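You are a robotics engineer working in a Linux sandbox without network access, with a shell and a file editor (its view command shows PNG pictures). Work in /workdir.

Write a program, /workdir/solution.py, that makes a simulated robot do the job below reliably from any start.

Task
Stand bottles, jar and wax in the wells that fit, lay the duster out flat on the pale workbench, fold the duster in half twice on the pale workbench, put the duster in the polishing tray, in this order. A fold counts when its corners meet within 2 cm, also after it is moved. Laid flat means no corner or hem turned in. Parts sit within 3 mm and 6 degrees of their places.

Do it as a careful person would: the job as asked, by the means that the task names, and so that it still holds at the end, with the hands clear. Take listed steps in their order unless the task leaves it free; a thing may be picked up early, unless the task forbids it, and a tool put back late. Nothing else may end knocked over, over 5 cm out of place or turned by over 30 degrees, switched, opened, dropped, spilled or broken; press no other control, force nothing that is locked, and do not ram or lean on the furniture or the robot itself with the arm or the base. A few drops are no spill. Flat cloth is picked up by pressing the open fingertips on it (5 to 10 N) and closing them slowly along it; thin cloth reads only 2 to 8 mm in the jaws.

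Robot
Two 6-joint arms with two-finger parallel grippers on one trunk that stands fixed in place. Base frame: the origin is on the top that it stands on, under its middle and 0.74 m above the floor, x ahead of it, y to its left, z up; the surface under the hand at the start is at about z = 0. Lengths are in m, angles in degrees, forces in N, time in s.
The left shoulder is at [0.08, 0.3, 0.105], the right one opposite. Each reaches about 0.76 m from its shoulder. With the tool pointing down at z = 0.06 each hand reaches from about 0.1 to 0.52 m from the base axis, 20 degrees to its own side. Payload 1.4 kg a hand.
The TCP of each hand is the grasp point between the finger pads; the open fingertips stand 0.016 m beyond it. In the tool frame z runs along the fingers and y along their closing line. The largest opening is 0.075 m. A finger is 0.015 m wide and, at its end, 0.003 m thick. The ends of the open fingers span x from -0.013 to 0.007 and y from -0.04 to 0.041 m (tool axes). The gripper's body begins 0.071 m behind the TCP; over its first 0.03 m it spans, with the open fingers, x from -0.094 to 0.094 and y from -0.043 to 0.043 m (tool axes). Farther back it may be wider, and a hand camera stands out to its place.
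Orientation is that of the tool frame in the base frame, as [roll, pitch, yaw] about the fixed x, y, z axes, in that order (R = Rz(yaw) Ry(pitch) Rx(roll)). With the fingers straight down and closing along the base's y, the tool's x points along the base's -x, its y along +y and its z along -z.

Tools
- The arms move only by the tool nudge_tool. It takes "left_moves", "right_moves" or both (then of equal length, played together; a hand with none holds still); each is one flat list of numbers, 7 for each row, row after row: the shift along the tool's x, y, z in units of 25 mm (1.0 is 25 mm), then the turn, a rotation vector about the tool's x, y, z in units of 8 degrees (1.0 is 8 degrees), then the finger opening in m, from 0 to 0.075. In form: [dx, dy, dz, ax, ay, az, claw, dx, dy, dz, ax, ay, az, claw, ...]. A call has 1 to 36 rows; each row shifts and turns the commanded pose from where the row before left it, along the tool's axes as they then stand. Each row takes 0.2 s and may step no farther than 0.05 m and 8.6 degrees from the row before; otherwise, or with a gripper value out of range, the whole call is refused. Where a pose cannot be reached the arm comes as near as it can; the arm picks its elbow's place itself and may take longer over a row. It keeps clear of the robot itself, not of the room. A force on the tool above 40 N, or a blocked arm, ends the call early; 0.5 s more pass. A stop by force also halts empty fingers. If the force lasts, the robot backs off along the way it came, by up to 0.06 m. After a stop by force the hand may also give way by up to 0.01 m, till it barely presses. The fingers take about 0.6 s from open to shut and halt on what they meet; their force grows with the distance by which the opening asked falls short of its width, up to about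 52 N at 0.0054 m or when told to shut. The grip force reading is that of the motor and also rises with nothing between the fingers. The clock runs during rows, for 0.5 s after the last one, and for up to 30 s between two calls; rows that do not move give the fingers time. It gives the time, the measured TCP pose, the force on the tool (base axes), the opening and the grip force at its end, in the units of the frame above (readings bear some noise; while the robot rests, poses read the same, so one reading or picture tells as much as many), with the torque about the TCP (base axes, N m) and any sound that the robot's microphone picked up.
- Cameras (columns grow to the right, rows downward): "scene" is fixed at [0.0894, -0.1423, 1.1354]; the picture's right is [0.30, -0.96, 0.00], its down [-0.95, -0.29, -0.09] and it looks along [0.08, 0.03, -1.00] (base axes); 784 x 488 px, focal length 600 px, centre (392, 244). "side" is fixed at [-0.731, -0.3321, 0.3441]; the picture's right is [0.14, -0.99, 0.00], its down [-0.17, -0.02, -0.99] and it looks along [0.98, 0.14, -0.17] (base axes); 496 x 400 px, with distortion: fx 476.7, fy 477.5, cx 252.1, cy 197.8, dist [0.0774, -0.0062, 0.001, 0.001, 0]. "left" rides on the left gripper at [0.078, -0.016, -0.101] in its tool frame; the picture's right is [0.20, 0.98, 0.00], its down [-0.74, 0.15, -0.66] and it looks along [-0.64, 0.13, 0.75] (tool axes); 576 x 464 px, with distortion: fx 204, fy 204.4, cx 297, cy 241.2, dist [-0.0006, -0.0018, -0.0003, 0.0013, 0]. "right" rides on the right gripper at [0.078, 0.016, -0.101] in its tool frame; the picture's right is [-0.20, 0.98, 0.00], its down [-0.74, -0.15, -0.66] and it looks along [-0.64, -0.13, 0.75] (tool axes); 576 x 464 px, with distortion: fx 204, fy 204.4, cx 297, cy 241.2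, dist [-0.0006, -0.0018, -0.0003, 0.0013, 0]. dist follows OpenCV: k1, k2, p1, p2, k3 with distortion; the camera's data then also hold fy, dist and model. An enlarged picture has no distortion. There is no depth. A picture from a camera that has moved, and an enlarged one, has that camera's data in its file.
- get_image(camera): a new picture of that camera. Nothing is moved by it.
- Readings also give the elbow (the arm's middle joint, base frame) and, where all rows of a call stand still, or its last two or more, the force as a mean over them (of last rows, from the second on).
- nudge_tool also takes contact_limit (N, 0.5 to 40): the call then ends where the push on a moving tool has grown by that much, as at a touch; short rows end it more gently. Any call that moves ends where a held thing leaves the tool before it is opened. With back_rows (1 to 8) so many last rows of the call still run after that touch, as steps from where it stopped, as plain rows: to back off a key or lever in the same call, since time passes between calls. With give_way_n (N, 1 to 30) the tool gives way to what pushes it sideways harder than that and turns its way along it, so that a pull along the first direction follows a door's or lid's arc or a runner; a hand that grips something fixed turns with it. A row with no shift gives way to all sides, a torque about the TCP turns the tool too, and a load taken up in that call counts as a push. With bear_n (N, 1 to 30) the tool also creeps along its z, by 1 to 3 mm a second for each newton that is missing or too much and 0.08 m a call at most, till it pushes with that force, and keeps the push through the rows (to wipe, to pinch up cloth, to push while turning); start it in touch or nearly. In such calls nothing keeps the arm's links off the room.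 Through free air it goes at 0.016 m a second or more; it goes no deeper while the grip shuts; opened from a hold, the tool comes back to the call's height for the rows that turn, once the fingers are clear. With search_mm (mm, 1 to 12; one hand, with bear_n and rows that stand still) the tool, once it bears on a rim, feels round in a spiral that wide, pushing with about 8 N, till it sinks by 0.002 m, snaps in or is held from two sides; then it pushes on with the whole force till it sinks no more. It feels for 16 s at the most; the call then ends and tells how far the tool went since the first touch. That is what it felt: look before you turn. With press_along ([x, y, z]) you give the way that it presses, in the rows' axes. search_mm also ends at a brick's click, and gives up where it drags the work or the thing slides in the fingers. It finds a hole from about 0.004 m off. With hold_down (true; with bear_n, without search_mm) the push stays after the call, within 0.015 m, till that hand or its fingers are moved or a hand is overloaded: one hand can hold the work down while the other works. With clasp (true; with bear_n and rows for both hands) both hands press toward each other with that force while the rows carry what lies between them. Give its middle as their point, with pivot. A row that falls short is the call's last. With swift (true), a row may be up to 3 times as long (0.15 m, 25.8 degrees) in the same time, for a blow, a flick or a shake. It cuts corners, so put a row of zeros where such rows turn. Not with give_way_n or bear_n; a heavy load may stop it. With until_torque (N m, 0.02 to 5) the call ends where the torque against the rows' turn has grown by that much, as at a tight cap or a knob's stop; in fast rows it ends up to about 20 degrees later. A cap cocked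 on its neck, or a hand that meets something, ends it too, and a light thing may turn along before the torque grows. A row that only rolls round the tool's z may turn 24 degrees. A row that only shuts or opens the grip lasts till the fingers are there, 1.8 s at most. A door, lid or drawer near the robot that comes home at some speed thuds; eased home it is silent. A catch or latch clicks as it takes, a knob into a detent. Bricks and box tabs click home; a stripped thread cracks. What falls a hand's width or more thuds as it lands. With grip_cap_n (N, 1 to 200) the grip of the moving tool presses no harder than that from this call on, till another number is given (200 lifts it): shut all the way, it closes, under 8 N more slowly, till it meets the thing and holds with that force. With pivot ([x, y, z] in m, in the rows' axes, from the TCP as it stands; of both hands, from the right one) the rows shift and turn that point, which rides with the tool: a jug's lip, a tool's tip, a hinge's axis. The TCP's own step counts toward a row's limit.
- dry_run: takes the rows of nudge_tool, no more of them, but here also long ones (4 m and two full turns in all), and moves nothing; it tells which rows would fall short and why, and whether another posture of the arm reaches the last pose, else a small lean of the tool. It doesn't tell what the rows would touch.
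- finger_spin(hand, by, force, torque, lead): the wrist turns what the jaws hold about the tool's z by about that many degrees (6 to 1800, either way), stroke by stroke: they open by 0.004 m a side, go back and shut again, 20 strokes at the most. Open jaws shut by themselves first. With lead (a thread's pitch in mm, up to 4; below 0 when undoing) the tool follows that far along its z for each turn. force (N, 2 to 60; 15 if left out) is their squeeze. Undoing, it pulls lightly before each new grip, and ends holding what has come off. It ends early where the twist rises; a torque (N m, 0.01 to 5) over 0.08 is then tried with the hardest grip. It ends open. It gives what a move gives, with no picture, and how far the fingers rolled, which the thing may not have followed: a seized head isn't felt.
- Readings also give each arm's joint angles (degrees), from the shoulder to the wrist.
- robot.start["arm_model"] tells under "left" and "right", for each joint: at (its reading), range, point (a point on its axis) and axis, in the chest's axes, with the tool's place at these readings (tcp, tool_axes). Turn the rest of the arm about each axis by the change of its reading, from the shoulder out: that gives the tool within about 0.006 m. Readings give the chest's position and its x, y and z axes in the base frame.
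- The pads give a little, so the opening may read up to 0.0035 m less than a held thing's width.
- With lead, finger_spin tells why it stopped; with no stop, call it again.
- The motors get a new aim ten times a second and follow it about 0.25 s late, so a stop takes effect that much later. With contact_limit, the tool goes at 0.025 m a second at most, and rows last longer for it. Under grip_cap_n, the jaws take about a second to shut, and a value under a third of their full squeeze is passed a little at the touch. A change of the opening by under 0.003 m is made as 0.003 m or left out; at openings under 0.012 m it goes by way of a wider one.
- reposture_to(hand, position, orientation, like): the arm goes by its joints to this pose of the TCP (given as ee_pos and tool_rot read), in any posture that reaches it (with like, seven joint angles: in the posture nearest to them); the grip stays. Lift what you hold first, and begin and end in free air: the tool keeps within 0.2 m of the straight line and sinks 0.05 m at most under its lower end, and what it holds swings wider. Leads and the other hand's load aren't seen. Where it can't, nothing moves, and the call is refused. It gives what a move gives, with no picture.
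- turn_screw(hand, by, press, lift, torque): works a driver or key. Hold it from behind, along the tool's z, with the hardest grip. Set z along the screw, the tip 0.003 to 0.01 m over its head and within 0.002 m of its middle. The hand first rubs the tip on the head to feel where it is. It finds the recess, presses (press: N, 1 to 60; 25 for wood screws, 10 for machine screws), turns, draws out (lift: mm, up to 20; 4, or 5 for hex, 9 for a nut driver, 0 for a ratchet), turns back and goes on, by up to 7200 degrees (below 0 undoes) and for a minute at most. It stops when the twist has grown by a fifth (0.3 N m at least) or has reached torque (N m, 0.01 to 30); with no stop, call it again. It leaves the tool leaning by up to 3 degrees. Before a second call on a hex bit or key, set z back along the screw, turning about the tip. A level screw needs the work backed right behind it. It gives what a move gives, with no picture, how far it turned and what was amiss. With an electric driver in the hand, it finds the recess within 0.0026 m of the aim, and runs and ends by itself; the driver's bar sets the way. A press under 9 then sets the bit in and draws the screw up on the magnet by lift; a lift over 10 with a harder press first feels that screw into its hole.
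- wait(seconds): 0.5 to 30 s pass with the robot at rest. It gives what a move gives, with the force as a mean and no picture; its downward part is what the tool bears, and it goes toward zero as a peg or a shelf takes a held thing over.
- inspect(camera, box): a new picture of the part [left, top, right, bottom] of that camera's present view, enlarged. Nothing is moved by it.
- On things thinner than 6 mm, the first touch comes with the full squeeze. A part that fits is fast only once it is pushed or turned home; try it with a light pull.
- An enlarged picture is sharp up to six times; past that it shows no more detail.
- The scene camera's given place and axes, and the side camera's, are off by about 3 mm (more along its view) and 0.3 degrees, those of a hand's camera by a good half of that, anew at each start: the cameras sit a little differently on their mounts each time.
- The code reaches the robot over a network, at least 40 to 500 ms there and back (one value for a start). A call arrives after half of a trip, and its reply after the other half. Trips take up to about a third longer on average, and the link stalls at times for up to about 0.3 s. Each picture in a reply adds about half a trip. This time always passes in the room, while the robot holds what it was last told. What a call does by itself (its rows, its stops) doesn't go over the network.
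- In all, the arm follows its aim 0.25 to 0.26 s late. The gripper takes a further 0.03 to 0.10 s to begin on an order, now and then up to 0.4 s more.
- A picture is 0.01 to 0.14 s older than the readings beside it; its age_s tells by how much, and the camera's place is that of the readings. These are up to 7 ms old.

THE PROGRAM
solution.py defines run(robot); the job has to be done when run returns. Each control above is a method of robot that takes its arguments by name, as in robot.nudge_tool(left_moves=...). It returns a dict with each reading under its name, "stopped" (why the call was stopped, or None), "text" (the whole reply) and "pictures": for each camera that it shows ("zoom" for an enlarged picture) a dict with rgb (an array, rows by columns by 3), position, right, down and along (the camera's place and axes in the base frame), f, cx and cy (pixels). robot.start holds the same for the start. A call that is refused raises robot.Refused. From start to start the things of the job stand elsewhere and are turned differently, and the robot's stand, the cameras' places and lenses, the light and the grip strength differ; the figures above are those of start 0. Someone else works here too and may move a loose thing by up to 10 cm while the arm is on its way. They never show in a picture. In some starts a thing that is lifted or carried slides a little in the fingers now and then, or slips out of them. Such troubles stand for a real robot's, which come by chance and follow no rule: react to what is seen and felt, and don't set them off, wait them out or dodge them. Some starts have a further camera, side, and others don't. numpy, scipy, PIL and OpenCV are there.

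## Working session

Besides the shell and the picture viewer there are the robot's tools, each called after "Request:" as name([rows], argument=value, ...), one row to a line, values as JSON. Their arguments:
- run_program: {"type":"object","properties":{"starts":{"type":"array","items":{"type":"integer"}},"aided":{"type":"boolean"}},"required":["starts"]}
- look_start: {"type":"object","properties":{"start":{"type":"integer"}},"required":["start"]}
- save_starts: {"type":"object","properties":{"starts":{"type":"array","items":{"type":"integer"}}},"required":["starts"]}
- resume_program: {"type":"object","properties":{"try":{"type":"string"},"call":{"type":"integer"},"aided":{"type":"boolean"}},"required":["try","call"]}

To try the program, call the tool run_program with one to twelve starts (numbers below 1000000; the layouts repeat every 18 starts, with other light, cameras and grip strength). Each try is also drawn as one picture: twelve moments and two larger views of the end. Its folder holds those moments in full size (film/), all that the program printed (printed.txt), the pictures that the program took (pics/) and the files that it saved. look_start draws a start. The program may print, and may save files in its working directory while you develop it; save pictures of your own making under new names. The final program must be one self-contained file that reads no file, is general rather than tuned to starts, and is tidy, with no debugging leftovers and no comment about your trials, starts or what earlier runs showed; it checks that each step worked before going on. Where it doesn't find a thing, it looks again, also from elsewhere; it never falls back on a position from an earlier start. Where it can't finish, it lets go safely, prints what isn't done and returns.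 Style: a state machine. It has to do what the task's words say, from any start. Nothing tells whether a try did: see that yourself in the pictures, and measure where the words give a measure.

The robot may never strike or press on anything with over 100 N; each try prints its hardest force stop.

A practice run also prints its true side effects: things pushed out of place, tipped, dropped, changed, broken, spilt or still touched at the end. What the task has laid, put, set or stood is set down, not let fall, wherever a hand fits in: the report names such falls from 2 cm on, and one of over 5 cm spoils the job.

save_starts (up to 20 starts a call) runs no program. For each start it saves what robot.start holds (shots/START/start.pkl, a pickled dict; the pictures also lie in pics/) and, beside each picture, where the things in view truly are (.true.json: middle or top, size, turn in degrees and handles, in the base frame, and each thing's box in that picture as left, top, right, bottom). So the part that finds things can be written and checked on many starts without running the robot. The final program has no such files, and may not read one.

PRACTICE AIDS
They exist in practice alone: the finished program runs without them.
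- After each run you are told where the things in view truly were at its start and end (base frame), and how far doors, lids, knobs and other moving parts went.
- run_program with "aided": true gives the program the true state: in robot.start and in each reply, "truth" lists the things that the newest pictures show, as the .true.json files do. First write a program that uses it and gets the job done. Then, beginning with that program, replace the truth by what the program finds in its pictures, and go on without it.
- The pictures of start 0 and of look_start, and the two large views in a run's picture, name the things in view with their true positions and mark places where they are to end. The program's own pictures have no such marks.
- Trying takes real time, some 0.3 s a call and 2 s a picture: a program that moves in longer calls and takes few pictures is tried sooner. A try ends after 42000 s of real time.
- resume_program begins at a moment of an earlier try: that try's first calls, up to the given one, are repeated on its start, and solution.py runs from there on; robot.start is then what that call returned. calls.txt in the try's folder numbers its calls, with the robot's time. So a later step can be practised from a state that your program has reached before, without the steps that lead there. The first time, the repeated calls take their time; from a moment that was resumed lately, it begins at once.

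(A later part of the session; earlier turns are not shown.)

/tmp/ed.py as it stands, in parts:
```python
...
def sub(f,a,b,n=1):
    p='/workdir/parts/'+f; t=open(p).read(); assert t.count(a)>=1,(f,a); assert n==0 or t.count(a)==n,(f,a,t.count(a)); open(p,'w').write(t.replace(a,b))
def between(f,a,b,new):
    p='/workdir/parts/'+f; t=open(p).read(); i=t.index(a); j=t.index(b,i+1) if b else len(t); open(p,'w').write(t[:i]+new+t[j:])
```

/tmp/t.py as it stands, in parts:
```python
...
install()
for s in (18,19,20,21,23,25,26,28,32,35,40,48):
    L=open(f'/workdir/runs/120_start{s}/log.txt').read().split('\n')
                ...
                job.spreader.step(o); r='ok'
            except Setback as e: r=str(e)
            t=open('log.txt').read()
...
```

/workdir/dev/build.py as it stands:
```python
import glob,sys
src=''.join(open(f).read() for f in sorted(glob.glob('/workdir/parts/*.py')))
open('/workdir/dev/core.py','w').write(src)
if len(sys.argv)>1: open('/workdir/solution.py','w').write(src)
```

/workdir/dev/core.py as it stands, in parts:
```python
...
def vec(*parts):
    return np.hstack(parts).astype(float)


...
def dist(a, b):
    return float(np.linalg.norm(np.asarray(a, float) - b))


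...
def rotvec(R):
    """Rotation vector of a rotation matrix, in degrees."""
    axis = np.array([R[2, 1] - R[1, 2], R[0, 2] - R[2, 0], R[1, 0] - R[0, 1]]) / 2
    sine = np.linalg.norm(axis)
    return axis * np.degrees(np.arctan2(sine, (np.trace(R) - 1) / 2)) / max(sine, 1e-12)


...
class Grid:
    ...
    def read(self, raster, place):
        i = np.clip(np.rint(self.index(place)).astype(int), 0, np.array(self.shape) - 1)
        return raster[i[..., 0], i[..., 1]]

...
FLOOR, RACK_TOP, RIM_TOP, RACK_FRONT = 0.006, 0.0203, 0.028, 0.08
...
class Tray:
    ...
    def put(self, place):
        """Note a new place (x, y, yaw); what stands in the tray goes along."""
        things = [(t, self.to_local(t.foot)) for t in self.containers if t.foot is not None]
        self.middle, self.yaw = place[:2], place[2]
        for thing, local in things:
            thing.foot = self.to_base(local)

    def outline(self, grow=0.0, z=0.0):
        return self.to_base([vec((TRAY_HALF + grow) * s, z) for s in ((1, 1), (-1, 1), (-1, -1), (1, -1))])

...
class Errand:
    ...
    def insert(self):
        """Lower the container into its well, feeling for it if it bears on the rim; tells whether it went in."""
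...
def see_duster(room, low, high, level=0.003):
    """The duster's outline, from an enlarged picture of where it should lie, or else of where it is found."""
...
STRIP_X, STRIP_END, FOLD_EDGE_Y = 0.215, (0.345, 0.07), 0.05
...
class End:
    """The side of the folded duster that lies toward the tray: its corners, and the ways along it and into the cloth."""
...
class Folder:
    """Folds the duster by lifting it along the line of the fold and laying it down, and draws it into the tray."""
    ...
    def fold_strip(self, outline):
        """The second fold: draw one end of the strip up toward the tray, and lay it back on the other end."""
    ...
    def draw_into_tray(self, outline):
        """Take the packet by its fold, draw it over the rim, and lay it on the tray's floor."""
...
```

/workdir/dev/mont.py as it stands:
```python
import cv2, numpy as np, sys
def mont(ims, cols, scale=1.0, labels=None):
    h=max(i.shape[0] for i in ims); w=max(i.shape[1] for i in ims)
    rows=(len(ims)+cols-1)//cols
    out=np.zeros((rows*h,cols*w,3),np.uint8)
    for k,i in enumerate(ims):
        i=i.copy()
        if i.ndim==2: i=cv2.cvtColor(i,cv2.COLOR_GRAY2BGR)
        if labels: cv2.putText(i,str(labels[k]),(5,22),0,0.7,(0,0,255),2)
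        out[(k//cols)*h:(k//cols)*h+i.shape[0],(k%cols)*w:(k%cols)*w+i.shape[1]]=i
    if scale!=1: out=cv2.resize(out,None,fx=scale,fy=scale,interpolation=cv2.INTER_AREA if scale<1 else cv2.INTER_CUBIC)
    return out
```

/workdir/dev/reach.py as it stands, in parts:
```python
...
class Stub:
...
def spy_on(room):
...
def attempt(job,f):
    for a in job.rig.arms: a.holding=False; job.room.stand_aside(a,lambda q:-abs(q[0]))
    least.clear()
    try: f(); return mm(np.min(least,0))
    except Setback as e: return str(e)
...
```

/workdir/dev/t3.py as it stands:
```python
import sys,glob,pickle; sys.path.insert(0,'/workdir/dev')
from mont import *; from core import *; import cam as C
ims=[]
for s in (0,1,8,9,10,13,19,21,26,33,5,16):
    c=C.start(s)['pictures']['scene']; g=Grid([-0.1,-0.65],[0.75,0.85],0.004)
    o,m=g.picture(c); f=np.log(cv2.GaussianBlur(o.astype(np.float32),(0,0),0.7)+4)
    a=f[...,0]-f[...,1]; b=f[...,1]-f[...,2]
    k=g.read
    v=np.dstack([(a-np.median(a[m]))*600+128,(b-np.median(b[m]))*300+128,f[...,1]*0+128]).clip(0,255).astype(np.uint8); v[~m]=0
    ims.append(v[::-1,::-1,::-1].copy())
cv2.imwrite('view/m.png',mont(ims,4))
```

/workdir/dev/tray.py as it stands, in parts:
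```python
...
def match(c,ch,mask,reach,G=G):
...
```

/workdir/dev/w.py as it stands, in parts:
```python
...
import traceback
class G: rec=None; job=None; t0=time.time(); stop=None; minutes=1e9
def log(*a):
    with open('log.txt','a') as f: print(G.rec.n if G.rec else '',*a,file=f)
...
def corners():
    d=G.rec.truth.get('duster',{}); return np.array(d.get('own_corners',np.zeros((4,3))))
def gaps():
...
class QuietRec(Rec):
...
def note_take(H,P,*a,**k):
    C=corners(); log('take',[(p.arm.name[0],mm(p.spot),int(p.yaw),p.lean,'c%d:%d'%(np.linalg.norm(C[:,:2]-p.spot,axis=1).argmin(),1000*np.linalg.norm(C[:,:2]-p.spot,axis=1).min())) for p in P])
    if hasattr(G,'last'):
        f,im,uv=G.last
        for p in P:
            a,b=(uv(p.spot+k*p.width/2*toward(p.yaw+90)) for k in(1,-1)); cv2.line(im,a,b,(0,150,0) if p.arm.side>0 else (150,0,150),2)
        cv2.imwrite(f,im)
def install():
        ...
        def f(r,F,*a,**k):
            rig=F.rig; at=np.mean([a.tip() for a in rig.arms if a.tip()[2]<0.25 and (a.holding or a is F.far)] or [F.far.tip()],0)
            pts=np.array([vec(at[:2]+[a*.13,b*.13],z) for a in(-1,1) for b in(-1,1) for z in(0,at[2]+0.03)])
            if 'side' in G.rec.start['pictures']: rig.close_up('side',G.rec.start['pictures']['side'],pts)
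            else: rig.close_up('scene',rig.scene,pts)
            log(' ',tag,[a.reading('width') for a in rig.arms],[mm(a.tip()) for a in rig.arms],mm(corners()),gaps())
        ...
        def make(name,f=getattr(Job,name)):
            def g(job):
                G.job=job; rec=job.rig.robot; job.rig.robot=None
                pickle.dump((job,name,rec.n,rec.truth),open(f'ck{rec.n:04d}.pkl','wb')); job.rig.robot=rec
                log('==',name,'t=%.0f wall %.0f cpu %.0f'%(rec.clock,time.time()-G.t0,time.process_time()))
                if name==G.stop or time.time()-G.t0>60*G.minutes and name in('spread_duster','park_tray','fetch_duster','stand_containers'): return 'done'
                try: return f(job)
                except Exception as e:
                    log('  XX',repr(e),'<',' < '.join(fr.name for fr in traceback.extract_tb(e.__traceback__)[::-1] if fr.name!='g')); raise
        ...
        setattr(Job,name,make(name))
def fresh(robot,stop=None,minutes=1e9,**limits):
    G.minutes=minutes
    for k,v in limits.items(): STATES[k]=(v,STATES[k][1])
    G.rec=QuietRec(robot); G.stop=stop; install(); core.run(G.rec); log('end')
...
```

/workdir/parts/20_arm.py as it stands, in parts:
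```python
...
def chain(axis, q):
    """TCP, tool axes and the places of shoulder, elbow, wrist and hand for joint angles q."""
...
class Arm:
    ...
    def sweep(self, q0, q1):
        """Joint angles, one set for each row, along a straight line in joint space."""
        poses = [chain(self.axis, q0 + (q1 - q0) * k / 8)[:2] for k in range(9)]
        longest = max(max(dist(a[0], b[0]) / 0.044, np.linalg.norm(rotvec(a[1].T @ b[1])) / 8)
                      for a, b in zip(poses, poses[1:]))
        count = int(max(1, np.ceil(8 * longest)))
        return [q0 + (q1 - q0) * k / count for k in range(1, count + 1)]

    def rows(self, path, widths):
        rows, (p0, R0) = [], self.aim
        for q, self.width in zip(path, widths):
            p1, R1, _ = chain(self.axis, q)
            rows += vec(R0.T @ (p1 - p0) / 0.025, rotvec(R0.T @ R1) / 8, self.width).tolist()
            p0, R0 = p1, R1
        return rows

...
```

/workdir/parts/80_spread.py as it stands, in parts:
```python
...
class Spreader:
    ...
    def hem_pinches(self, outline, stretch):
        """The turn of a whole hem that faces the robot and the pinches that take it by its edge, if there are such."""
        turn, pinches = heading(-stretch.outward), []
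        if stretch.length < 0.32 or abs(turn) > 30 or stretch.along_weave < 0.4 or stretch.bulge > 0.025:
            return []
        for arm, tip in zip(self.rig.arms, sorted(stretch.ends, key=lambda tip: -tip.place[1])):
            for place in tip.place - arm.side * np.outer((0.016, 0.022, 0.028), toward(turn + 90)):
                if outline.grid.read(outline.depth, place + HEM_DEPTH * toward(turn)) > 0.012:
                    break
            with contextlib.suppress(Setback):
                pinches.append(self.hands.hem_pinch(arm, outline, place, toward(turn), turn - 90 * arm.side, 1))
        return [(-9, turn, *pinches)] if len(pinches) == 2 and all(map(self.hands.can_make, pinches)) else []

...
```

```bash
cd /workdir; python3 - <<'E'
import sys; sys.path.insert(0,'/workdir/dev')
from ed import *
sub('80_spread.py',"stretch.length < 0.32 or abs(turn) > 30 or stretch.along_weave < 0.4 or stretch.bulge > 0.025","stretch.length < 0.31 or abs(turn) > 30 or stretch.along_weave < 0.4 or stretch.bulge > 0.03")
between('20_arm.py',"        poses = [chain(self.axis, q0 + (q1 - q0) * k / 8)","    def rows(",'''        count = 8
        for _ in range(2):
            poses = [chain(self.axis, q)[:2] for q in np.linspace(q0, q1, count + 1)]
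            longest = max(max(dist(a[0], b[0]) / 0.046, np.linalg.norm(rotvec(a[1].T @ b[1])) / 8) for a, b in zip(poses, poses[1:]))
            count = int(max(1, np.ceil(count * longest)))
        return list(np.linspace(q0, q1, count + 1)[1:])

''')
s=open('dev/w.py').read()
s=s.replace("class G: rec=None;","class G: redo=0; rec=None;")
s=s.replace("                try: return f(job)\n","                if name=='return_tray' and time.time()-G.t0<60*G.redo:\n                    t=job.tray; o=see_duster(job.room,t.outline().min(0)[:2],t.outline().max(0)[:2],level=FLOOR+0.004); log('redo'); return 'fetch_duster'\n                try: return f(job)\n")
s=s.replace("def fresh(robot,stop=None,minutes=1e9,**limits):\n    G.minutes=minutes","def fresh(robot,stop=None,minutes=1e9,redo=0,**limits):\n    G.minutes=minutes; G.redo=redo")
s=s.replace("log('take',[(p.arm.name[0]","log('take',*['HEM']*bool(P[0].step),[(p.arm.name[0]")
open('dev/w.py','w').write(s)
s=open('dev/sq.py').read()
s=s.replace("        if re.match(r'\\d+ toss',l)","        if re.match(r'\\d+ take HEM',l): out.append('h')\n        if re.match(r'\\d+ toss',l)")
open('dev/sq.py','w').write(s)
E
python3 dev/build.py; dev/py /tmp/t.py | cut -c1-130 | tail -4; cat > solution.py <<'E'
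import sys; sys.path.insert(0,'/workdir/dev')
import w
def run(robot): w.fresh(robot,minutes=62,redo=50)
E
cat > /tmp/t2.py <<'E'
from reach import *
install()
job,fake=make(9); room=job.room; s=room.open_side; job.tray.put(vec(0.28,-0.285*s,90)); job.folder=F=Folder(job.hands); fake.thick=0.0026
G.rec.truth={'duster':{'own_corners':np.zeros((4,3))}}; G.rec.note=lambda r:0
spy_on(room); print(attempt(job,lambda:F.draw_into_tray(Stub(vec(.315,s*(FOLD_EDGE_Y+.089)),(.178,.178),0))))
End.tunnel=lambda e,cam:(e.outer-0.05*e.along,e.outer,0.012); core.hand_close_up=lambda *a: None; End.layer_left=lambda *a:False
o=Stub(vec(0,0),(.178,.356),0); o=Stub(vec(STRIP_END)*[1,s]-End(o,s).outer,(.178,.356),0); Folder.lying_corner=lambda F,e,*a:(e,0,o)
print(attempt(job,lambda:F.fold_strip(o)))
E
dev/py /tmp/t2.py
```

```text
35 380 ok len 0.340 weave 0.95 bulge 0.003 turn 0 1 ["take HEM [('l', '[347,187]', -90, 0, 'c0:23'), ('r', '[347,-122]', 89, 0, 'c
35 426 ok len 0.346 weave 0.96 bulge 0.003 turn 0 1 ["take HEM [('l', '[337,192]', -89, 0, 'c0:21'), ('r', '[341,-122]', 90, 0, 'c
40 479 ok len 0.342 weave 0.98 bulge 0.005 turn 4 1 ["take HEM [('l', '[290,179]', -85, 0, 'c3:23'), ('r', '[312,-130]', 94, 0, 'c
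48 282 ok len 0.345 weave 0.96 bulge 0.016 turn 3 1 ["take HEM [('l', '[338,129]', -86, 0, 'c2:15'), ('r', '[359,-184]', 93, 0, 'c
[56,12,34,10]
[43,12,28,6]
Traceback (most recent call last):
  File "/tmp/t.py", line 20, in <module>
    job.spreader.step(o); r='ok'
    ~~~~~~~~~~~~~~~~~^^^
  File "/workdir/dev/core.py", line 1831, in step
    self.hands.take(pair.pinches)
    ~~~~~~~~~~~~~~~^^^^^^^^^^^^^^
  File "/workdir/dev/w.py", line 34, in g
    r=f(*a,**k)
  File "/workdir/dev/core.py", line 1603, in take
    self.come_down(pinches)
    ~~~~~~~~~~~~~~^^^^^^^^^
  File "/workdir/dev/core.py", line 1594, in come_down
    self.room.travel(pinch.arm, pinch.postures[0][0], pinch.width)
    ~~~~~~~~~~~~~~~~^^^^^^^^^^^^^^^^^^^^^^^^^^^^^^^^^^^^^^^^^^^^^^
  File "/workdir/dev/core.py", line 869, in travel
    if arm.play(path, width):
       ~~~~~~~~^^^^^^^^^^^^^
  File "/workdir/dev/core.py", line 351, in play
    return self.rig.play([self], [path], width, **options)
           ~~~~~~~~~~~~~^^^^^^^^^^^^^^^^^^^^^^^^^^^^^^^^^^
  File "/workdir/dev/core.py", line 397, in play
    self.reply = self.robot.nudge_tool(**moves, **options)
                 ~~~~~~~~~~~~~~~~~~~~~^^^^^^^^^^^^^^^^^^^^
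  File "/workdir/dev/w.py", line 18, in call
    rep=getattr(s.r,name)(**k); s.n+=1; s.note(rep); s.last=rep
  File "/workdir/dev/smoke.py", line 15, in nudge_tool
    assert np.linalg.norm(r[:3])*.025<=.05*lim and np.linalg.norm(r[3:6])*8<=8.6*lim and 0<=r[6]<=.075,r
           ^^^^^^^^^^^^^^^^^^^^^^^^^^^^^^^^^^^^^^^^^^^^^^^^^^^^^^^^^^^^^^^^^^^^^^^^^^^^^^^^^^^^^^^^^^^
AssertionError: [1.621 0.044 1.2   0.043 0.788 0.345 0.041]
```

```bash
cd /workdir; cat >> /tmp/t.py <<'E'
E
sed -e 's/for s in (18,19,20,21,23,25,26,28,32,35,40,48):/for s in (48,):/' -e 's/except Setback as e: r=str(e)/except AssertionError as e:\n                tb=e.__traceback__\n                while tb.tb_frame.f_code.co_name!="travel": tb=tb.tb_next\n                v=tb.tb_frame.f_locals; a=v["arm"]; print(np.round([a.motor_joints(a.aim)]+v["path"],1)); print([mm(chain(a.axis,q)[0]) for q in v["path"]],mm(a.aim[0])); r="x"/' /tmp/t.py > /tmp/t3.py; dev/py /tmp/t3.py | cut -c1-300
```

```text
48 282 ok len 0.345 weave 0.96 bulge 0.016 turn 3 1 ["take HEM [('l', '[338,129]', -86, 0, 'c2:15'), ('r', '[359,-184]', 93, 0, 'c1:21')]", 'inward True span 0.370 turn 3'] 0.9s
[[-40.5   8.7  -4.1  85.8  -0.2   0.3]
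 [-40.6   9.    3.6  84.1  -0.2   3. ]
 [-40.7   9.3  11.3  82.5  -0.1   5.8]
 [-40.8   9.6  19.   80.8  -0.    8.5]
 [-40.9   9.9  26.6  79.2   0.1  11.3]
 [-41.   10.1  34.3  77.5   0.1  14. ]
 [-41.   10.4  42.   75.9   0.2  16.7]
 [-41.1  10.7  49.7  74.2   0.3  19.5]
 [-41.2  11.   57.3  72.6   0.4  22.2]
 [-41.3  11.3  65.   71.    0.4  24.9]
 [-41.4  11.6  72.7  69.3   0.5  27.7]
 [-41.5  11.9  80.3  67.7   0.6  30.4]
 [-41.6  12.1  88.   66.    0.6  33.2]
 [-41.7  12.4  95.7  64.4   0.7  35.9]
 [-41.8  12.7 103.4  62.7   0.8  38.6]]
['[282,113,546]', '[303,97,519]', '[322,82,488]', '[338,70,455]', '[351,61,418]', '[361,54,380]', '[366,51,339]', '[368,51,298]', '[366,54,256]', '[360,61,215]', '[350,71,175]', '[336,85,136]', '[318,102,100]', '[297,122,67]'] [258,132,587]
48 328 x len 0.344 weave 0.92 bulge 0.022 turn 9 1 ["take HEM [('l', '[299,121]', -80, 0, 'c3:17'), ('r', '[343,-187]', 99, 0, 'c2:10')]"] 0.5s
[[-38.5   5.9   1.3  83.2   1.9   0.2]
 [-38.7   6.6   8.9  81.6   1.9   3.8]
 [-38.9   7.2  16.6  80.1   1.8   7.4]
 [-39.1   7.9  24.2  78.5   1.7  11. ]
 [-39.3   8.6  31.9  77.    1.6  14.5]
 [-39.5   9.3  39.6  75.4   1.5  18.1]
 [-39.7  10.   47.2  73.9   1.5  21.7]
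 [-39.9  10.7  54.9  72.4   1.4  25.3]
 [-40.1  11.4  62.5  70.8   1.3  28.8]
 [-40.3  12.   70.2  69.3   1.2  32.4]
 [-40.5  12.7  77.8  67.7   1.2  36. ]
 [-40.7  13.4  85.5  66.2   1.1  39.6]
 [-40.9  14.1  93.1  64.6   1.   43.1]
 [-41.1  14.8 100.8  63.1   0.9  46.7]]
['[285,116,546]', '[310,99,515]', '[331,84,480]', '[348,72,442]', '[361,63,402]', '[371,57,359]', '[376,55,315]', '[376,56,271]', '[372,61,226]', '[363,70,183]', '[351,83,142]', '[334,99,103]', '[313,118,67]'] [259,135,584]
48 525 x len 0.346 weave 0.95 bulge 0.014 turn 1 1 ["take HEM [('l', '[314,118]', -88, 0, 'c1:3'), ('r', '[331,-196]', 91, 0, 'c0:19')]"] 0.5s
```

```bash
cd /workdir; cp parts_old18/20_arm.py parts/20_arm.py; python3 dev/build.py; cat solution.py
```

```text
import sys; sys.path.insert(0,'/workdir/dev')
import w
def run(robot): w.fresh(robot,minutes=62,redo=50)
```

Request:
run_program(starts=[18,19,20,21,23,25,26,28,32,35,40,48], aided=true)

```text
start 18: the program ran to its end; ended at 2227 s after 917 calls; force stops 0; side effects: none; picture: runs/143_start18/film.png
truly, at the start (base frame, m): polishing tray middle [0.227, -0.056, 0.014], turned 86.0 degrees; shellac bottle middle [0.216, 0.0, 0.054], turned 86.0 degrees; oil bottle middle [0.318, -0.113, 0.046], turned 86.0 degrees; pumice jar middle [0.315, -0.017, 0.034], turned 86.0 degrees; wax stick middle [0.219, -0.101, 0.044], turned 86.0 degrees; duster middle [0.281, -0.543, 0.02], its own corners [[0.243, -0.427, 0.001], [0.34, -0.489, 0.001], [0.264, -0.643, 0.001], [0.31, -0.592, 0.065]], 23% lying open; pale workbench top [0.34, -0.345, 0.0], turned 90.0 degrees; polishing tray top [0.263, -0.059, 0.006], turned 86.0 degrees
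truly, at the end (base frame, m): polishing tray middle [0.272, 0.283, 0.014], turned 93.0 degrees; shellac bottle middle [0.16, 0.192, 0.054], turned 88.0 degrees; oil bottle middle [0.157, 0.247, 0.046], turned 118.0 degrees; pumice jar middle [0.154, 0.307, 0.034], turned 29.0 degrees; wax stick middle [0.151, 0.366, 0.044], turned 82.0 degrees; duster middle [0.309, 0.274, 0.01], its own corners [[0.395, 0.199, 0.008], [0.404, 0.2, 0.012], [0.405, 0.199, 0.014], [0.394, 0.204, 0.007]], 25% lying open; pale workbench top [0.34, -0.345, 0.0], turned 90.0 degrees; polishing tray top [0.308, 0.285, 0.006], turned 93.0 degrees
spread_duster: a pinch took no cloth

start 19: the program ran to its end; ended at 1331 s after 737 calls; force stops 0; side effects: none; picture: runs/143_start19/film.png
truly, at the start (base frame, m): polishing tray middle [0.242, -0.007, 0.014], turned -164.0 degrees; shellac bottle middle [0.193, -0.037, 0.054], turned -164.0 degrees; oil bottle middle [0.263, 0.098, 0.046], turned -164.0 degrees; pumice jar middle [0.175, 0.061, 0.034], turned -164.0 degrees; wax stick middle [0.286, 0.0, 0.044], turned -164.0 degrees; duster middle [0.223, 0.576, 0.02], its own corners [[0.174, 0.469, 0.001], [0.145, 0.593, 0.001], [0.358, 0.639, 0.002], [0.277, 0.607, 0.062]], 25% lying open; pale workbench top [0.06, 0.345, 0.0], turned -90.0 degrees; polishing tray top [0.232, 0.027, 0.006], turned -164.0 degrees
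truly, at the end (base frame, m): polishing tray middle [0.287, -0.294, 0.014], turned -90.0 degrees; shellac bottle middle [0.403, -0.208, 0.054], turned -85.0 degrees; oil bottle middle [0.404, -0.263, 0.046], turned -124.0 degrees; pumice jar middle [0.404, -0.323, 0.034], turned -67.0 degrees; wax stick middle [0.405, -0.382, 0.044], turned -100.0 degrees; duster middle [0.27, 0.23, 0.001], its own corners [[0.361, 0.407, 0.001], [0.35, 0.054, 0.001], [0.344, 0.053, 0.002], [0.361, 0.398, 0.007]], 51% lying open; pale workbench top [0.06, 0.345, 0.0], turned -90.0 degrees; polishing tray top [0.251, -0.294, 0.006], turned -90.0 degrees
stand_containers: the pumice jar slid in the fingers
stand_containers: the pumice jar is not in the fingers
stand_containers: the oil bottle slid in the fingers
fold_again: the corner's two layers did not stand up
fold_again: the corner's two layers did not stand up
Not finished: the duster is not folded twice or put away

start 20: the program ran to its end; ended at 1374 s after 740 calls; force stops 0; side effects: none; picture: runs/143_start20/film.png
truly, at the start (base frame, m): polishing tray middle [0.345, 0.061, 0.014], turned 158.0 degrees; shellac bottle middle [0.289, 0.067, 0.054], turned 158.0 degrees; oil bottle middle [0.427, 0.131, 0.046], turned 158.0 degrees; pumice jar middle [0.335, 0.157, 0.034], turned 158.0 degrees; wax stick middle [0.385, 0.04, 0.044], turned 158.0 degrees; duster middle [0.304, 0.62, 0.022], its own corners [[0.247, 0.5, 0.001], [0.229, 0.632, 0.001], [0.359, 0.69, 0.001], [0.407, 0.646, 0.056]], 25% lying open; pale workbench top [0.16, 0.345, 0.0], turned -90.0 degrees; polishing tray top [0.359, 0.095, 0.006], turned 158.0 degrees
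truly, at the end (base frame, m): polishing tray middle [0.277, -0.285, 0.014], turned 90.0 degrees; shellac bottle middle [0.16, -0.369, 0.054], turned 94.0 degrees; oil bottle middle [0.16, -0.314, 0.046], turned 94.0 degrees; pumice jar middle [0.16, -0.254, 0.034], turned 89.0 degrees; wax stick middle [0.161, -0.195, 0.044], turned 97.0 degrees; duster middle [0.341, 0.041, 0.001], its own corners [[0.534, -0.118, 0.001], [0.184, -0.147, 0.001], [0.151, 0.189, 0.001], [0.494, 0.229, 0.012]], 97% lying open; pale workbench top [0.16, 0.345, 0.0], turned -90.0 degrees; polishing tray top [0.313, -0.285, 0.006], turned 90.0 degrees
spread_duster: a pinch took no cloth
spread_duster: a pinch took no cloth

start 21: the program ran to its end; ended at 1665 s after 735 calls; force stops 0; side effects: none; picture: runs/143_start21/film.png
truly, at the start (base frame, m): polishing tray middle [0.312, 0.009, 0.014], turned 23.0 degrees; shellac bottle middle [0.357, 0.044, 0.054], turned 23.0 degrees; oil bottle middle [0.304, -0.098, 0.046], turned 23.0 degrees; pumice jar middle [0.387, -0.052, 0.034], turned 23.0 degrees; wax stick middle [0.269, -0.004, 0.044], turned 23.0 degrees; duster middle [0.266, 0.511, 0.023], its own corners [[0.227, 0.405, 0.001], [0.202, 0.536, 0.005], [0.335, 0.567, 0.001], [0.239, 0.576, 0.019]], 19% lying open; pale workbench top [0.21, 0.295, 0.0], turned -90.0 degrees; polishing tray top [0.326, -0.024, 0.006], turned 23.0 degrees; yellow plug middle [0.435, 0.703, 0.007], turned 90.0 degrees
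truly, at the end (base frame, m): polishing tray middle [0.286, -0.285, 0.014], turned 90.0 degrees; shellac bottle middle [0.169, -0.369, 0.054], turned 58.0 degrees; oil bottle middle [0.169, -0.314, 0.046], turned 135.0 degrees; pumice jar middle [0.169, -0.254, 0.034], turned 75.0 degrees; wax stick middle [0.17, -0.195, 0.044], turned 85.0 degrees; duster middle [0.359, 0.039, 0.001], its own corners [[0.186, -0.133, 0.001], [0.187, 0.206, 0.001], [0.533, 0.22, 0.003], [0.535, -0.136, 0.001]], 100% lying open; pale workbench top [0.21, 0.295, 0.0], turned -90.0 degrees; polishing tray top [0.322, -0.286, 0.006], turned 90.0 degrees
stand_containers: the wax stick did not go into its well
stand_containers: the oil bottle slid in the fingers
fold_again: the corner's two layers did not stand up
fold_again: the corner's two layers did not stand up
fold_again: the corner's two layers did not stand up

start 23: the program ran to its end; ended at 1635 s after 834 calls; force stops 0; side effects: none; picture: runs/143_start23/film.png
truly, at the start (base frame, m): polishing tray middle [0.342, -0.052, 0.014], turned 177.0 degrees; shellac bottle middle [0.287, -0.064, 0.054], turned 177.0 degrees; oil bottle middle [0.397, 0.041, 0.046], turned 177.0 degrees; pumice jar middle [0.301, 0.035, 0.034], turned 177.0 degrees; wax stick middle [0.387, -0.059, 0.044], turned 177.0 degrees; duster middle [0.132, 0.553, 0.02], its own corners [[0.182, 0.432, 0.001], [0.074, 0.513, 0.001], [0.16, 0.686, 0.022], [0.083, 0.605, 0.042]], 22% lying open; polishing tray top [0.344, -0.016, 0.006], turned 177.0 degrees; yellow plug middle [0.335, 0.703, 0.007], turned 90.0 degrees
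truly, at the end (base frame, m): polishing tray middle [0.288, -0.285, 0.014], turned 91.0 degrees; shellac bottle middle [0.171, -0.371, 0.054], turned 85.0 degrees; oil bottle middle [0.172, -0.316, 0.046], turned 52.0 degrees; pumice jar middle [0.171, -0.257, 0.034], turned 85.0 degrees; wax stick middle [0.17, -0.197, 0.044], turned 55.0 degrees; duster middle [0.347, 0.028, 0.001], its own corners [[0.159, 0.182, 0.002], [0.188, -0.151, 0.012], [0.533, -0.134, -0.015], [0.499, 0.216, 0.001]], 96% lying open; polishing tray top [0.324, -0.284, 0.006], turned 91.0 degrees
stand_containers: the pumice jar slid in the fingers

start 25: the program ran to its end; ended at 1551 s after 840 calls; force stops 0; side effects: none; picture: runs/143_start25/film.png
truly, at the start (base frame, m): polishing tray middle [0.379, -0.026, 0.014], turned -93.0 degrees; shellac bottle middle [0.391, -0.082, 0.054], turned -93.0 degrees; oil bottle middle [0.287, 0.028, 0.046], turned -93.0 degrees; pumice jar middle [0.292, -0.067, 0.034], turned -93.0 degrees; wax stick middle [0.386, 0.019, 0.044], turned -93.0 degrees; duster middle [0.313, 0.556, 0.023], its own corners [[0.363, 0.456, 0.001], [0.258, 0.538, 0.006], [0.25, 0.647, 0.049], [0.256, 0.535, 0.06]], 19% lying open; pale workbench top [0.21, 0.295, 0.0], turned -90.0 degrees; polishing tray top [0.343, -0.024, 0.006], turned -93.0 degrees; yellow plug middle [0.435, 0.703, 0.007], turned 90.0 degrees
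truly, at the end (base frame, m): polishing tray middle [0.297, -0.294, 0.014], turned -89.0 degrees; shellac bottle middle [0.413, -0.207, 0.054], turned -67.0 degrees; oil bottle middle [0.414, -0.262, 0.046], turned -75.0 degrees; pumice jar middle [0.414, -0.322, 0.034], turned -79.0 degrees; wax stick middle [0.415, -0.381, 0.044], turned -78.0 degrees; duster middle [0.365, 0.041, 0.001], its own corners [[0.537, -0.14, 0.004], [0.545, 0.208, 0.001], [0.194, 0.209, 0.018], [0.188, -0.125, 0.006]], 99% lying open; pale workbench top [0.21, 0.295, 0.0], turned -90.0 degrees; polishing tray top [0.261, -0.294, 0.006], turned -89.0 degrees
spread_duster: a pinch took no cloth
spread_duster: a pinch took no cloth
spread_duster: a pinch took no cloth
spread_duster: a pinch took no cloth
spread_duster: a pinch took no cloth

start 26: the program ran to its end; ended at 211 s after 121 calls; force stops 0; side effects: none; picture: runs/143_start26/film.png
truly, at the start (base frame, m): polishing tray middle [0.322, 0.097, 0.014], turned -117.0 degrees; shellac bottle middle [0.311, 0.041, 0.054], turned -117.0 degrees; oil bottle middle [0.259, 0.184, 0.046], turned -117.0 degrees; pumice jar middle [0.226, 0.095, 0.034], turned -117.0 degrees; wax stick middle [0.347, 0.135, 0.044], turned -117.0 degrees; duster middle [0.328, 0.651, 0.022], its own corners [[0.31, 0.525, 0.001], [0.247, 0.637, 0.001], [0.338, 0.711, 0.001], [0.434, 0.707, 0.001]], 26% lying open; pale workbench top [0.16, 0.345, 0.0], turned -90.0 degrees; polishing tray top [0.29, 0.113, 0.006], turned -117.0 degrees
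truly, at the end (base frame, m): polishing tray middle [0.322, 0.097, 0.014], turned -117.0 degrees; shellac bottle middle [0.311, 0.041, 0.054], turned -117.0 degrees; oil bottle middle [0.259, 0.184, 0.046], turned -117.0 degrees; pumice jar middle [0.226, 0.095, 0.034], turned -117.0 degrees; wax stick middle [0.347, 0.135, 0.044], turned -117.0 degrees; duster middle [0.328, 0.651, 0.022], its own corners [[0.31, 0.525, 0.001], [0.247, 0.637, 0.001], [0.338, 0.711, 0.001], [0.434, 0.707, 0.001]], 26% lying open; pale workbench top [0.16, 0.345, 0.0], turned -90.0 degrees; polishing tray top [0.29, 0.113, 0.006], turned -117.0 degrees
calibrate: the left arm could not be calibrated
calibrate: the left arm could not be calibrated
calibrate: the left arm could not be calibrated
calibrate: the left arm could not be calibrated
Not finished: nothing is done

start 28: the program ran to its end; ended at 1662 s after 845 calls; force stops 1, the hardest at 47 N; side effects: none; picture: runs/143_start28/film.png
truly, at the start (base frame, m): polishing tray middle [0.34, -0.131, 0.014], turned -15.0 degrees; shellac bottle middle [0.397, -0.131, 0.054], turned -15.0 degrees; oil bottle middle [0.267, -0.209, 0.046], turned -15.0 degrees; pumice jar middle [0.361, -0.225, 0.034], turned -15.0 degrees; wax stick middle [0.298, -0.114, 0.044], turned -15.0 degrees; duster middle [0.305, 0.626, 0.022], its own corners [[0.29, 0.507, 0.001], [0.225, 0.631, 0.001], [0.325, 0.679, 0.001], [0.389, 0.606, 0.001]], 23% lying open; pale workbench top [0.16, 0.345, 0.0], turned -90.0 degrees; polishing tray top [0.331, -0.166, 0.006], turned -15.0 degrees
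truly, at the end (base frame, m): polishing tray middle [0.28, -0.293, 0.014], turned -89.0 degrees; shellac bottle middle [0.395, -0.205, 0.054], turned -71.0 degrees; oil bottle middle [0.397, -0.26, 0.046], turned -100.0 degrees; pumice jar middle [0.398, -0.32, 0.034], turned -83.0 degrees; wax stick middle [0.4, -0.379, 0.044], turned -91.0 degrees; duster middle [0.351, 0.028, 0.001], its own corners [[0.179, 0.207, 0.009], [0.529, 0.202, 0.001], [0.524, -0.151, 0.006], [0.18, -0.129, 0.001]], 99% lying open; pale workbench top [0.16, 0.345, 0.0], turned -90.0 degrees; polishing tray top [0.244, -0.294, 0.006], turned -89.0 degrees; tube amp project board middle [-0.015, 0.1, -0.178], turned 90.0 degrees; bass port middle [0.085, 0.25, -0.301], turned 90.0 degrees; thumb nut middle [0.115, 0.175, -0.315], turned 90.0 degrees; copper coil middle [0.09, -0.135, -0.313], turned 90.0 degrees; film capacitor middle [0.09, -0.07, -0.31], turned 90.0 degrees; felt pad middle [0.09, -0.21, -0.314], turned 90.0 degrees; thumb nut middle [0.115, 0.115, -0.315], turned 90.0 degrees; tweeter middle [0.085, 0.325, -0.311], turned 90.0 degrees
spread_duster: a pinch took no cloth
spread_duster: a pinch took no cloth

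start 32: the program ran to its end; ended at 1464 s after 682 calls; force stops 0; side effects: none; picture: runs/143_start32/film.png
truly, at the start (base frame, m): polishing tray middle [0.325, 0.06, 0.014], turned 117.0 degrees; shellac bottle middle [0.286, 0.103, 0.054], turned 117.0 degrees; oil bottle middle [0.432, 0.059, 0.046], turned 117.0 degrees; pumice jar middle [0.38, 0.139, 0.034], turned 117.0 degrees; wax stick middle [0.34, 0.018, 0.044], turned 117.0 degrees; duster middle [0.353, 0.472, 0.019], its own corners [[0.313, 0.364, 0.001], [0.284, 0.489, 0.001], [0.496, 0.539, 0.001], [0.442, 0.469, 0.003]], 26% lying open; pale workbench top [0.21, 0.295, 0.0], turned -90.0 degrees; polishing tray top [0.357, 0.077, 0.006], turned 117.0 degrees; yellow plug middle [0.435, 0.703, 0.007], turned 90.0 degrees
truly, at the end (base frame, m): polishing tray middle [0.28, -0.292, 0.014], turned 91.0 degrees; shellac bottle middle [0.165, -0.379, 0.054], turned 84.0 degrees; oil bottle middle [0.164, -0.324, 0.046], turned 84.0 degrees; pumice jar middle [0.163, -0.263, 0.034], turned 90.0 degrees; wax stick middle [0.163, -0.205, 0.044], turned 76.0 degrees; duster middle [0.302, 0.013, 0.003], its own corners [[0.222, 0.128, 0.021], [0.209, -0.122, 0.002], [0.433, -0.17, 0.006], [0.485, 0.142, 0.001]], 73% lying open; pale workbench top [0.21, 0.295, 0.0], turned -90.0 degrees; polishing tray top [0.316, -0.292, 0.006], turned 91.0 degrees
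stand_containers: the pumice jar is not in the fingers

start 35: the program ran to its end; ended at 1422 s after 683 calls; force stops 0; side effects: none; picture: runs/143_start35/film.png
truly, at the start (base frame, m): polishing tray middle [0.389, -0.059, 0.014], turned 31.0 degrees; shellac bottle middle [0.429, -0.018, 0.054], turned 31.0 degrees; oil bottle middle [0.395, -0.166, 0.046], turned 31.0 degrees; pumice jar middle [0.471, -0.109, 0.034], turned 31.0 degrees; wax stick middle [0.348, -0.078, 0.044], turned 31.0 degrees; duster middle [0.325, 0.448, 0.021], its own corners [[0.29, 0.336, 0.001], [0.265, 0.458, 0.001], [0.436, 0.491, 0.001], [0.313, 0.522, 0.028]], 21% lying open; polishing tray top [0.408, -0.09, 0.006], turned 31.0 degrees; yellow plug middle [0.435, 0.653, 0.007], turned 90.0 degrees; yellow lead middle [0.526, 0.68, 0.003]; yellow plug middle [0.435, 0.707, 0.007], turned 90.0 degrees
truly, at the end (base frame, m): polishing tray middle [0.28, -0.293, 0.014], turned 89.0 degrees; shellac bottle middle [0.163, -0.376, 0.054], turned 88.0 degrees; oil bottle middle [0.163, -0.322, 0.046], turned 90.0 degrees; pumice jar middle [0.164, -0.261, 0.034], turned 92.0 degrees; wax stick middle [0.165, -0.203, 0.044], turned 95.0 degrees; duster middle [0.313, 0.014, 0.001], its own corners [[0.136, 0.19, 0.004], [0.492, 0.182, 0.001], [0.488, -0.1, 0.004], [0.135, -0.098, 0.007]], 88% lying open; pale workbench top [0.21, 0.245, 0.0], turned -90.0 degrees; polishing tray top [0.316, -0.293, 0.006], turned 89.0 degrees
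spread_duster: a pinch took no cloth

start 40: the program ran to its end; ended at 1660 s after 778 calls; force stops 0; side effects: none; picture: runs/143_start40/film.png
truly, at the start (base frame, m): polishing tray middle [0.382, 0.024, 0.014], turned -172.0 degrees; shellac bottle middle [0.33, 0.001, 0.054], turned -172.0 degrees; oil bottle middle [0.417, 0.125, 0.046], turned -172.0 degrees; pumice jar middle [0.325, 0.101, 0.034], turned -172.0 degrees; wax stick middle [0.427, 0.025, 0.044], turned -172.0 degrees; duster middle [0.226, 0.581, 0.02], its own corners [[0.245, 0.476, 0.001], [0.156, 0.554, 0.001], [0.193, 0.681, 0.023], [0.217, 0.659, 0.017]], 20% lying open; pale workbench top [0.16, 0.345, 0.0], turned -90.0 degrees; polishing tray top [0.376, 0.059, 0.006], turned -172.0 degrees
truly, at the end (base frame, m): polishing tray middle [0.278, -0.288, 0.014], turned -89.0 degrees; shellac bottle middle [0.393, -0.199, 0.054], turned -86.0 degrees; oil bottle middle [0.395, -0.254, 0.046], turned -132.0 degrees; pumice jar middle [0.396, -0.314, 0.034], turned -93.0 degrees; wax stick middle [0.398, -0.373, 0.044], turned -99.0 degrees; duster middle [0.451, 0.037, 0.005], its own corners [[0.528, -0.085, 0.022], [0.514, 0.179, 0.022], [0.309, 0.209, 0.001], [0.307, -0.055, 0.02]], 61% lying open; pale workbench top [0.16, 0.345, 0.0], turned -90.0 degrees; polishing tray top [0.242, -0.289, 0.006], turned -89.0 degrees
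stand_containers: the oil bottle is not where it was
spread_duster: the right hand cannot get to [ 0.41 -0.16  0.06]
spread_duster: a pinch took no cloth
spread_duster: a pinch took no cloth
spread_duster: a pinch took no cloth

start 48: the program ran to its end; ended at 1754 s after 846 calls; force stops 0; side effects: none; picture: runs/143_start48/film.png
truly, at the start (base frame, m): polishing tray middle [0.242, -0.015, 0.014], turned 0.0 degrees; shellac bottle middle [0.297, 0.0, 0.054], turned 0.0 degrees; oil bottle middle [0.192, -0.11, 0.046], turned 0.0 degrees; pumice jar middle [0.287, -0.1, 0.034], turned 0.0 degrees; wax stick middle [0.197, -0.01, 0.044], turned 0.0 degrees; duster middle [0.27, -0.635, 0.028], its own corners [[0.221, -0.529, 0.001], [0.327, -0.607, 0.001], [0.314, -0.7, 0.039], [0.323, -0.667, 0.064]], 19% lying open; pale workbench top [0.34, -0.345, 0.0], turned 90.0 degrees; polishing tray top [0.242, -0.051, 0.006], turned 0.0 degrees
truly, at the end (base frame, m): polishing tray middle [0.287, 0.293, 0.014], turned 90.0 degrees; shellac bottle middle [0.169, 0.209, 0.054], turned 102.0 degrees; oil bottle middle [0.17, 0.263, 0.046], turned 132.0 degrees; pumice jar middle [0.17, 0.324, 0.034], turned 89.0 degrees; wax stick middle [0.17, 0.382, 0.044], turned 78.0 degrees; duster middle [0.343, -0.026, 0.002], its own corners [[0.509, -0.216, 0.001], [0.199, -0.155, 0.004], [0.178, 0.138, 0.001], [0.509, 0.122, 0.001]], 96% lying open; pale workbench top [0.34, -0.345, 0.0], turned 90.0 degrees; polishing tray top [0.323, 0.293, 0.006], turned 90.0 degrees; thumb nut middle [0.385, -0.175, -0.315], turned -90.0 degrees; thumb nut middle [0.385, -0.115, -0.315], turned -90.0 degrees; thumb nut middle [0.385, -0.055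, -0.315], turned -90.0 degrees
spread_duster: a pinch took no cloth
```

```bash
cd /workdir; python3 dev/sq.py 143 18,19,20,21,23,25,26,28,32,35,40,48
```

```text
## 18 <park> <fetch> 220:.17 T 236:.26 X(pinch took no) 255:.29 G32 283:.40 i29 307:.82 G27 332:.79 O30 353:.66 h G33 376:.97[355,351,347,346]s14z1 W 387:.97[355,351,347,346]s15z1 W 396:.97[355,351,347,346]s14z1 W 407:.97[355,351,347,346]s15z1 W 420:.97[355,351,347,346]s13z1 G32 445:.98[354,354,347,352]s13z1 W 457:.98[354,354,346,352]s13z1 W 469:.98[354,354,347,352]s13z1 G33 494:.98[354,354,346,352]s14z1 W 510:.98[354,354,346,352]s13z1 W 521:.98[354,354,346,352]s14z1 O30 543:.74 h G32 569:.96[343,352,350,350]s12z4 W W 593:.96[344,352,349,350]s12z4 G28 619:.92[328,352,359,321]s15z1 G26 643:.88 O34 666:.72 h G29 691:.90 O33 711:.62 h G31 735:.71 O33 755:.62 h G31 777:.97[352,346,353,348]s9z3 W 786:.97[352,346,353,349]s8z2 <fold> 787:.97[351,346,353,349]s7z2 <check> 804:.50 <fold2> 815:.50[357,177,354,174]s5g[2,10] <fold2> 826:.50[355,178,352,173]s5g[3,10] <stow> 876:.25[188,181,179,167]s6g12 <stow> 884:.25[188,181,178,167]s5g12 <return> 917:.24[176,190,147,176]s27g13 <park>
## 19 <park> <fetch> 265:.23 T 281:.21 i18 305:.41 i23 328:.64 G26 362:.80 G28 399:.81 G30 433:.94[347,322,352,363]s15z7 W W W 464:.91[331,324,351,355]s10z5 G33 500:.98[350,348,353,354]s7z5 <fold> 501:.98[350,348,353,354]s8z5 <check> 517:.49 <fold2> 529:.49[173,349,177,356]s3g[2,9] <fold2> 540:.49[173,350,178,349]s6g[2,8] <fold2> 548:.49[173,348,178,350]s4g[2,9] <fold2> 558:.49[172,348,178,351]s4g[2,9] <fold2> 567:.49[173,347,177,351]s5g[2,9] <fold2> 577:.49[172,347,177,352]s4g[2,9] <fold2> <fold2> <fold2> <fold2> <fold2> 629:.49[172,346,177,351]s4g[2,9] <fold2> 640:.49[173,345,176,352]s3g[2,9] <fold2> 649:.49[173,345,176,351]s5g[2,8] <fold2>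 658:.49[173,345,176,351]s4g[2,9] <fold2> 667:.49[173,346,177,351]s4g[2,9] <fold2> 678:.49[173,346,176,351]s4g[2,9] <fold2> 687:.49[173,346,177,351]s4g[2,9] <fold2> 698:.49[173,346,176,351]s4g[2,9] <fold2> 706:.48[174,345,176,350]s5g[3,9] <fold2> 723:.49[175,351,174,352]s4g[5,10]
## 20 <park> <fetch> 196:.26 T 214:.23 G37 248:.42 X(pinch took no) 264:.44 i25 287:.56 i29 311:.85 G35 341:.53 G26 368:.75 G29 395:.98[353,349,349,350]s6z2 <fold> <check> 413:.50 <fold2> 425:.49[173,352,178,356]s7g[4,6] <fold2> 434:.49[172,351,179,351]s8g[4,6] <stow> 486:.25[177,175,177,178]s7g10 <stow> 496:.25[174,175,179,178]s7g10 <return> <fetch> 530:.24 T i24 i15 596:.43 i30 621:.44 i26 643:.86 O34 668:.63(part) h G33 696:.51 X(pinch took no) 717:.95[352,350,348,337]s8z10 G30
## 21 <park> <fetch> 252:.11 T 268:.31 i13 293:.56 G29 319:.93[338,355,354,327]s10z2 O31 341:.74 h G33 366:.96[349,351,352,339]s10z2 W 375:.96[348,349,352,341]s9z2 W O34 407:.74 h G32 432:.97[353,349,352,346]s8z6 <fold> <check> 451:.49 <fold2> 463:.49[173,354,176,356]s5g[4,12] <fold2> 473:.49[173,352,178,354]s6g[4,11] <fold2> 491:.50[176,352,175,356]s4g[3,9] <fold2> 505:.49[175,355,175,355]s4g[3,7] <fold2> 515:.49[173,349,178,356]s4g[3,7] <fold2> 532:.50[177,353,175,355]s5g[3,8] <stow> 584:.25[177,181,175,174]s7g199 <stow> 595:.25[173,177,181,174]s8g198 <return> <fetch> 630:.23 T 647:.19 i24 673:.35 i27 694:.81 O33 713:.72 h G33
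## 23 <park> <fetch> 228:.13 T 245:.28 G26 280:.66 G26 315:.83 O31 337:.53 h G33 371:.98[348,355,349,350]s7z6 <fold> 372:.98[348,355,350,350]s7z6 <check> 390:.49 <fold2> 406:.50[175,351,177,356]s6g[2,10](part) 414:.50(part) i34 437:.89 G34 G34 O34 524:.53 h G34 555:.97[345,354,353,350]s10z14 W 567:.97[345,354,353,350]s8z11 <fold> <check> 586:.48 <fold2> 603:.49[171,348,176,356]s5g[4,9](part) 612:.49(part) i34 636:.45 G36 660:.89 O34 681:.53 h G34 715:.95[345,344,355,344]s14z3 W 730:.95[345,343,355,344]s12z2 W 743:.95[345,343,354,344]s12z2 G28 769:.94[339,350,351,339]s13z13 W 782:.94[340,351,351,338]s11z11 W W 810:.94[341,348,351,340]s15z12 W 822:.94[341,346,352,340]s18z12 W
## 25 <park> <fetch> 199:.15 T 216:.17 X(pinch took no) 234:.18 G37 267:.38 i27 292:.68 i24 315:.72 O28 338:.64 G28 364:.83 O31 384:.45 G29 409:.91[333,344,328,353]s16z24 X(pinch took no) 429:.88 G30 454:.91[335,337,330,352]s12z20 G28 483:.91[328,348,327,351]s20z10 X(pinch took no) 502:.90 O31 524:.72 G28 551:.92[350,350,342,321]s13z24 O30 574:.70 G30 601:.95[344,348,346,351]s20z16 W 613:.96[349,349,344,351]s19z12 W 624:.96[349,349,344,351]s14z16 W X(pinch took no) 655:.92[346,335,346,338]s16z15 W 670:.92[345,334,346,338]s14z15 W X(pinch took no) 703:.93[355,347,322,345]s15z15 W W 724:.93[345,356,347,322]s15z15 W 736:.93[356,347,322,345]s15z14 W 748:.93[356,347,322,345]s15z15 O30 770:.72 h G31 795:.90 O34 817:.72 h G30
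## 26 X(left arm could) X(left arm could) X(left arm could) X(left arm could)
## 28 <park> <fetch> 187:.17(part) T 204:.23 i21 230:.30 i15 253:.47 i23 277:.61 i24 301:.82 G29 329:.97[351,346,349,355]s13z9 W 339:.97[350,345,349,355]s13z9 W X(pinch took no) 373:.94[349,341,352,337]s17z10 W 387:.94[349,342,353,337]s16z10 W 399:.94[349,342,352,337]s16z10 W 411:.94[349,342,352,336]s16z9 W 425:.94[349,342,352,336]s16z8 O32 448:.63 h G34 473:.97[343,352,350,352]s7z10 O34 494:.62 h G33 518:.98[344,353,352,354]s10z8 O34 540:.63 h G33 564:.97[340,352,353,353]s16z8 W 576:.97[343,351,351,354]s12z8 W 586:.97[344,351,351,354]s12z8 O37 608:.22 X(pinch took no) 626:.24 i21 651:.66 i28 673:.88 O33 695:.60 h G33 718:.96[347,353,343,349]s12z4 W 728:.96[347,354,343,349]s11z4 W 737:.96[347,353,343,349]s11z4 O34 758:.62 h G33 783:.96[347,350,357,339]s11z8 W W 805:.96[347,349,357,339]s11z8 O34 824:.63 h G33
## 32 <park> <fetch> 212:.23 T 227:.24 i36 258:.33 G35 283:.50 i23 306:.72 O29 328:.63 G26 355:.85 G30 381:.96[345,351,351,347]s7z1 <fold> 382:.96[345,351,352,347]s8z1 <check> 400:.50 <fold2> 417:.50[175,353,176,357]s4g[4,8](part) 425:.50(part) i33 448:.89 G33 O34 494:.74 h G33 521:.98[352,353,351,349]s6z4 <fold> <check> 540:.50 <fold2> 557:.50[358,177,355,176]s4g[3,4](part) 565:.50(part) i34 588:.53 G34 613:.51 G36 637:.44 i24 662:.49 i27
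## 35 <park> <fetch> 185:.15 T 203:.31 i19 226:.43 i33 254:.88 G32 G32 G33 O32 349:.73 h G32 373:.97[352,347,351,344]s8z2 W <fold> <check> 402:.49 <fold2> 412:.49[172,354,177,354]s5g[1,9] <fold2> 421:.49[174,347,176,353]s5g[1,8] <stow> 472:.24[178,177,175,167]s5g13 <stow> 482:.24[166,177,179,174]s5g12 <return> <fetch> 517:.24 T 535:.32 G31 562:.49 G33 589:.48 i24 613:.73 X(pinch took no) 634:.72 G27 661:.87 G30
## 40 <park> <fetch> 218:.08 T 235:.20 i22 260:.33 G37 X(right hand cannot) i25 312:.42 i20 337:.66 i26 362:.52 i23 383:.59 i21 405:.56 i25 429:.69 i26 451:.81 O33 471:.61 h G32 496:.96[348,356,345,344]s15z13 W 507:.96[351,356,345,344]s16z13 W O34 539:.62 h X(pinch took no) 557:.61 G30 583:.97[354,346,354,349]s10z17 W 593:.98[349,354,346,354]s8z15 <fold> 594:.98[354,346,354,349]s8z15 <check> 611:.49 <fold2> 621:.49[175,349,176,357]s4g[11,15] <fold2> 630:.49[174,350,178,350]s7g[11,15] <fold2> 643:.49[175,347,177,350]s5g[11,15](part) 650:.49(part) i34 673:.89 i27 696:.68 i27 719:.73 X(pinch took no) 739:.74 X(pinch took no) 758:.73 O29
## 48 <park> <fetch> 190:.15 T 208:.18 i14 231:.21 i16 254:.26 G27 282:.75 O28 306:.62 G26 333:.81 G30 358:.92[330,350,350,339]s29z9 O34 379:.72 h G32 404:.96[347,347,347,355]s15z7 W 416:.96[348,347,346,355]s15z7 W W 436:.96[348,348,346,354]s16z7 W G26 475:.94[325,349,360,345]s17z1 W 485:.94[333,349,357,345]s17z1 W 498:.95[336,349,356,345]s18z1 W 512:.95[336,349,356,345]s17z1 W O33 548:.75 h G31 574:.94[339,349,341,353]s20z1 W 586:.95[340,349,341,353]s18z1 W 596:.95[340,349,340,352]s18z1 O33 617:.71 G30 642:.97[354,350,349,353]s25z1 W W W W O32 712:.73 G32 737:.93[317,351,344,353]s16z5 W 750:.93[316,351,346,353]s16z5 W 761:.93[315,351,345,354]s16z5 X(pinch took no) 782:.91[334,346,335,331]s17z5 O32 802:.68 h G30 828:.93[332,358,356,334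]s18z4 W 838:.94[337,358,354,333]s20z4 W
```

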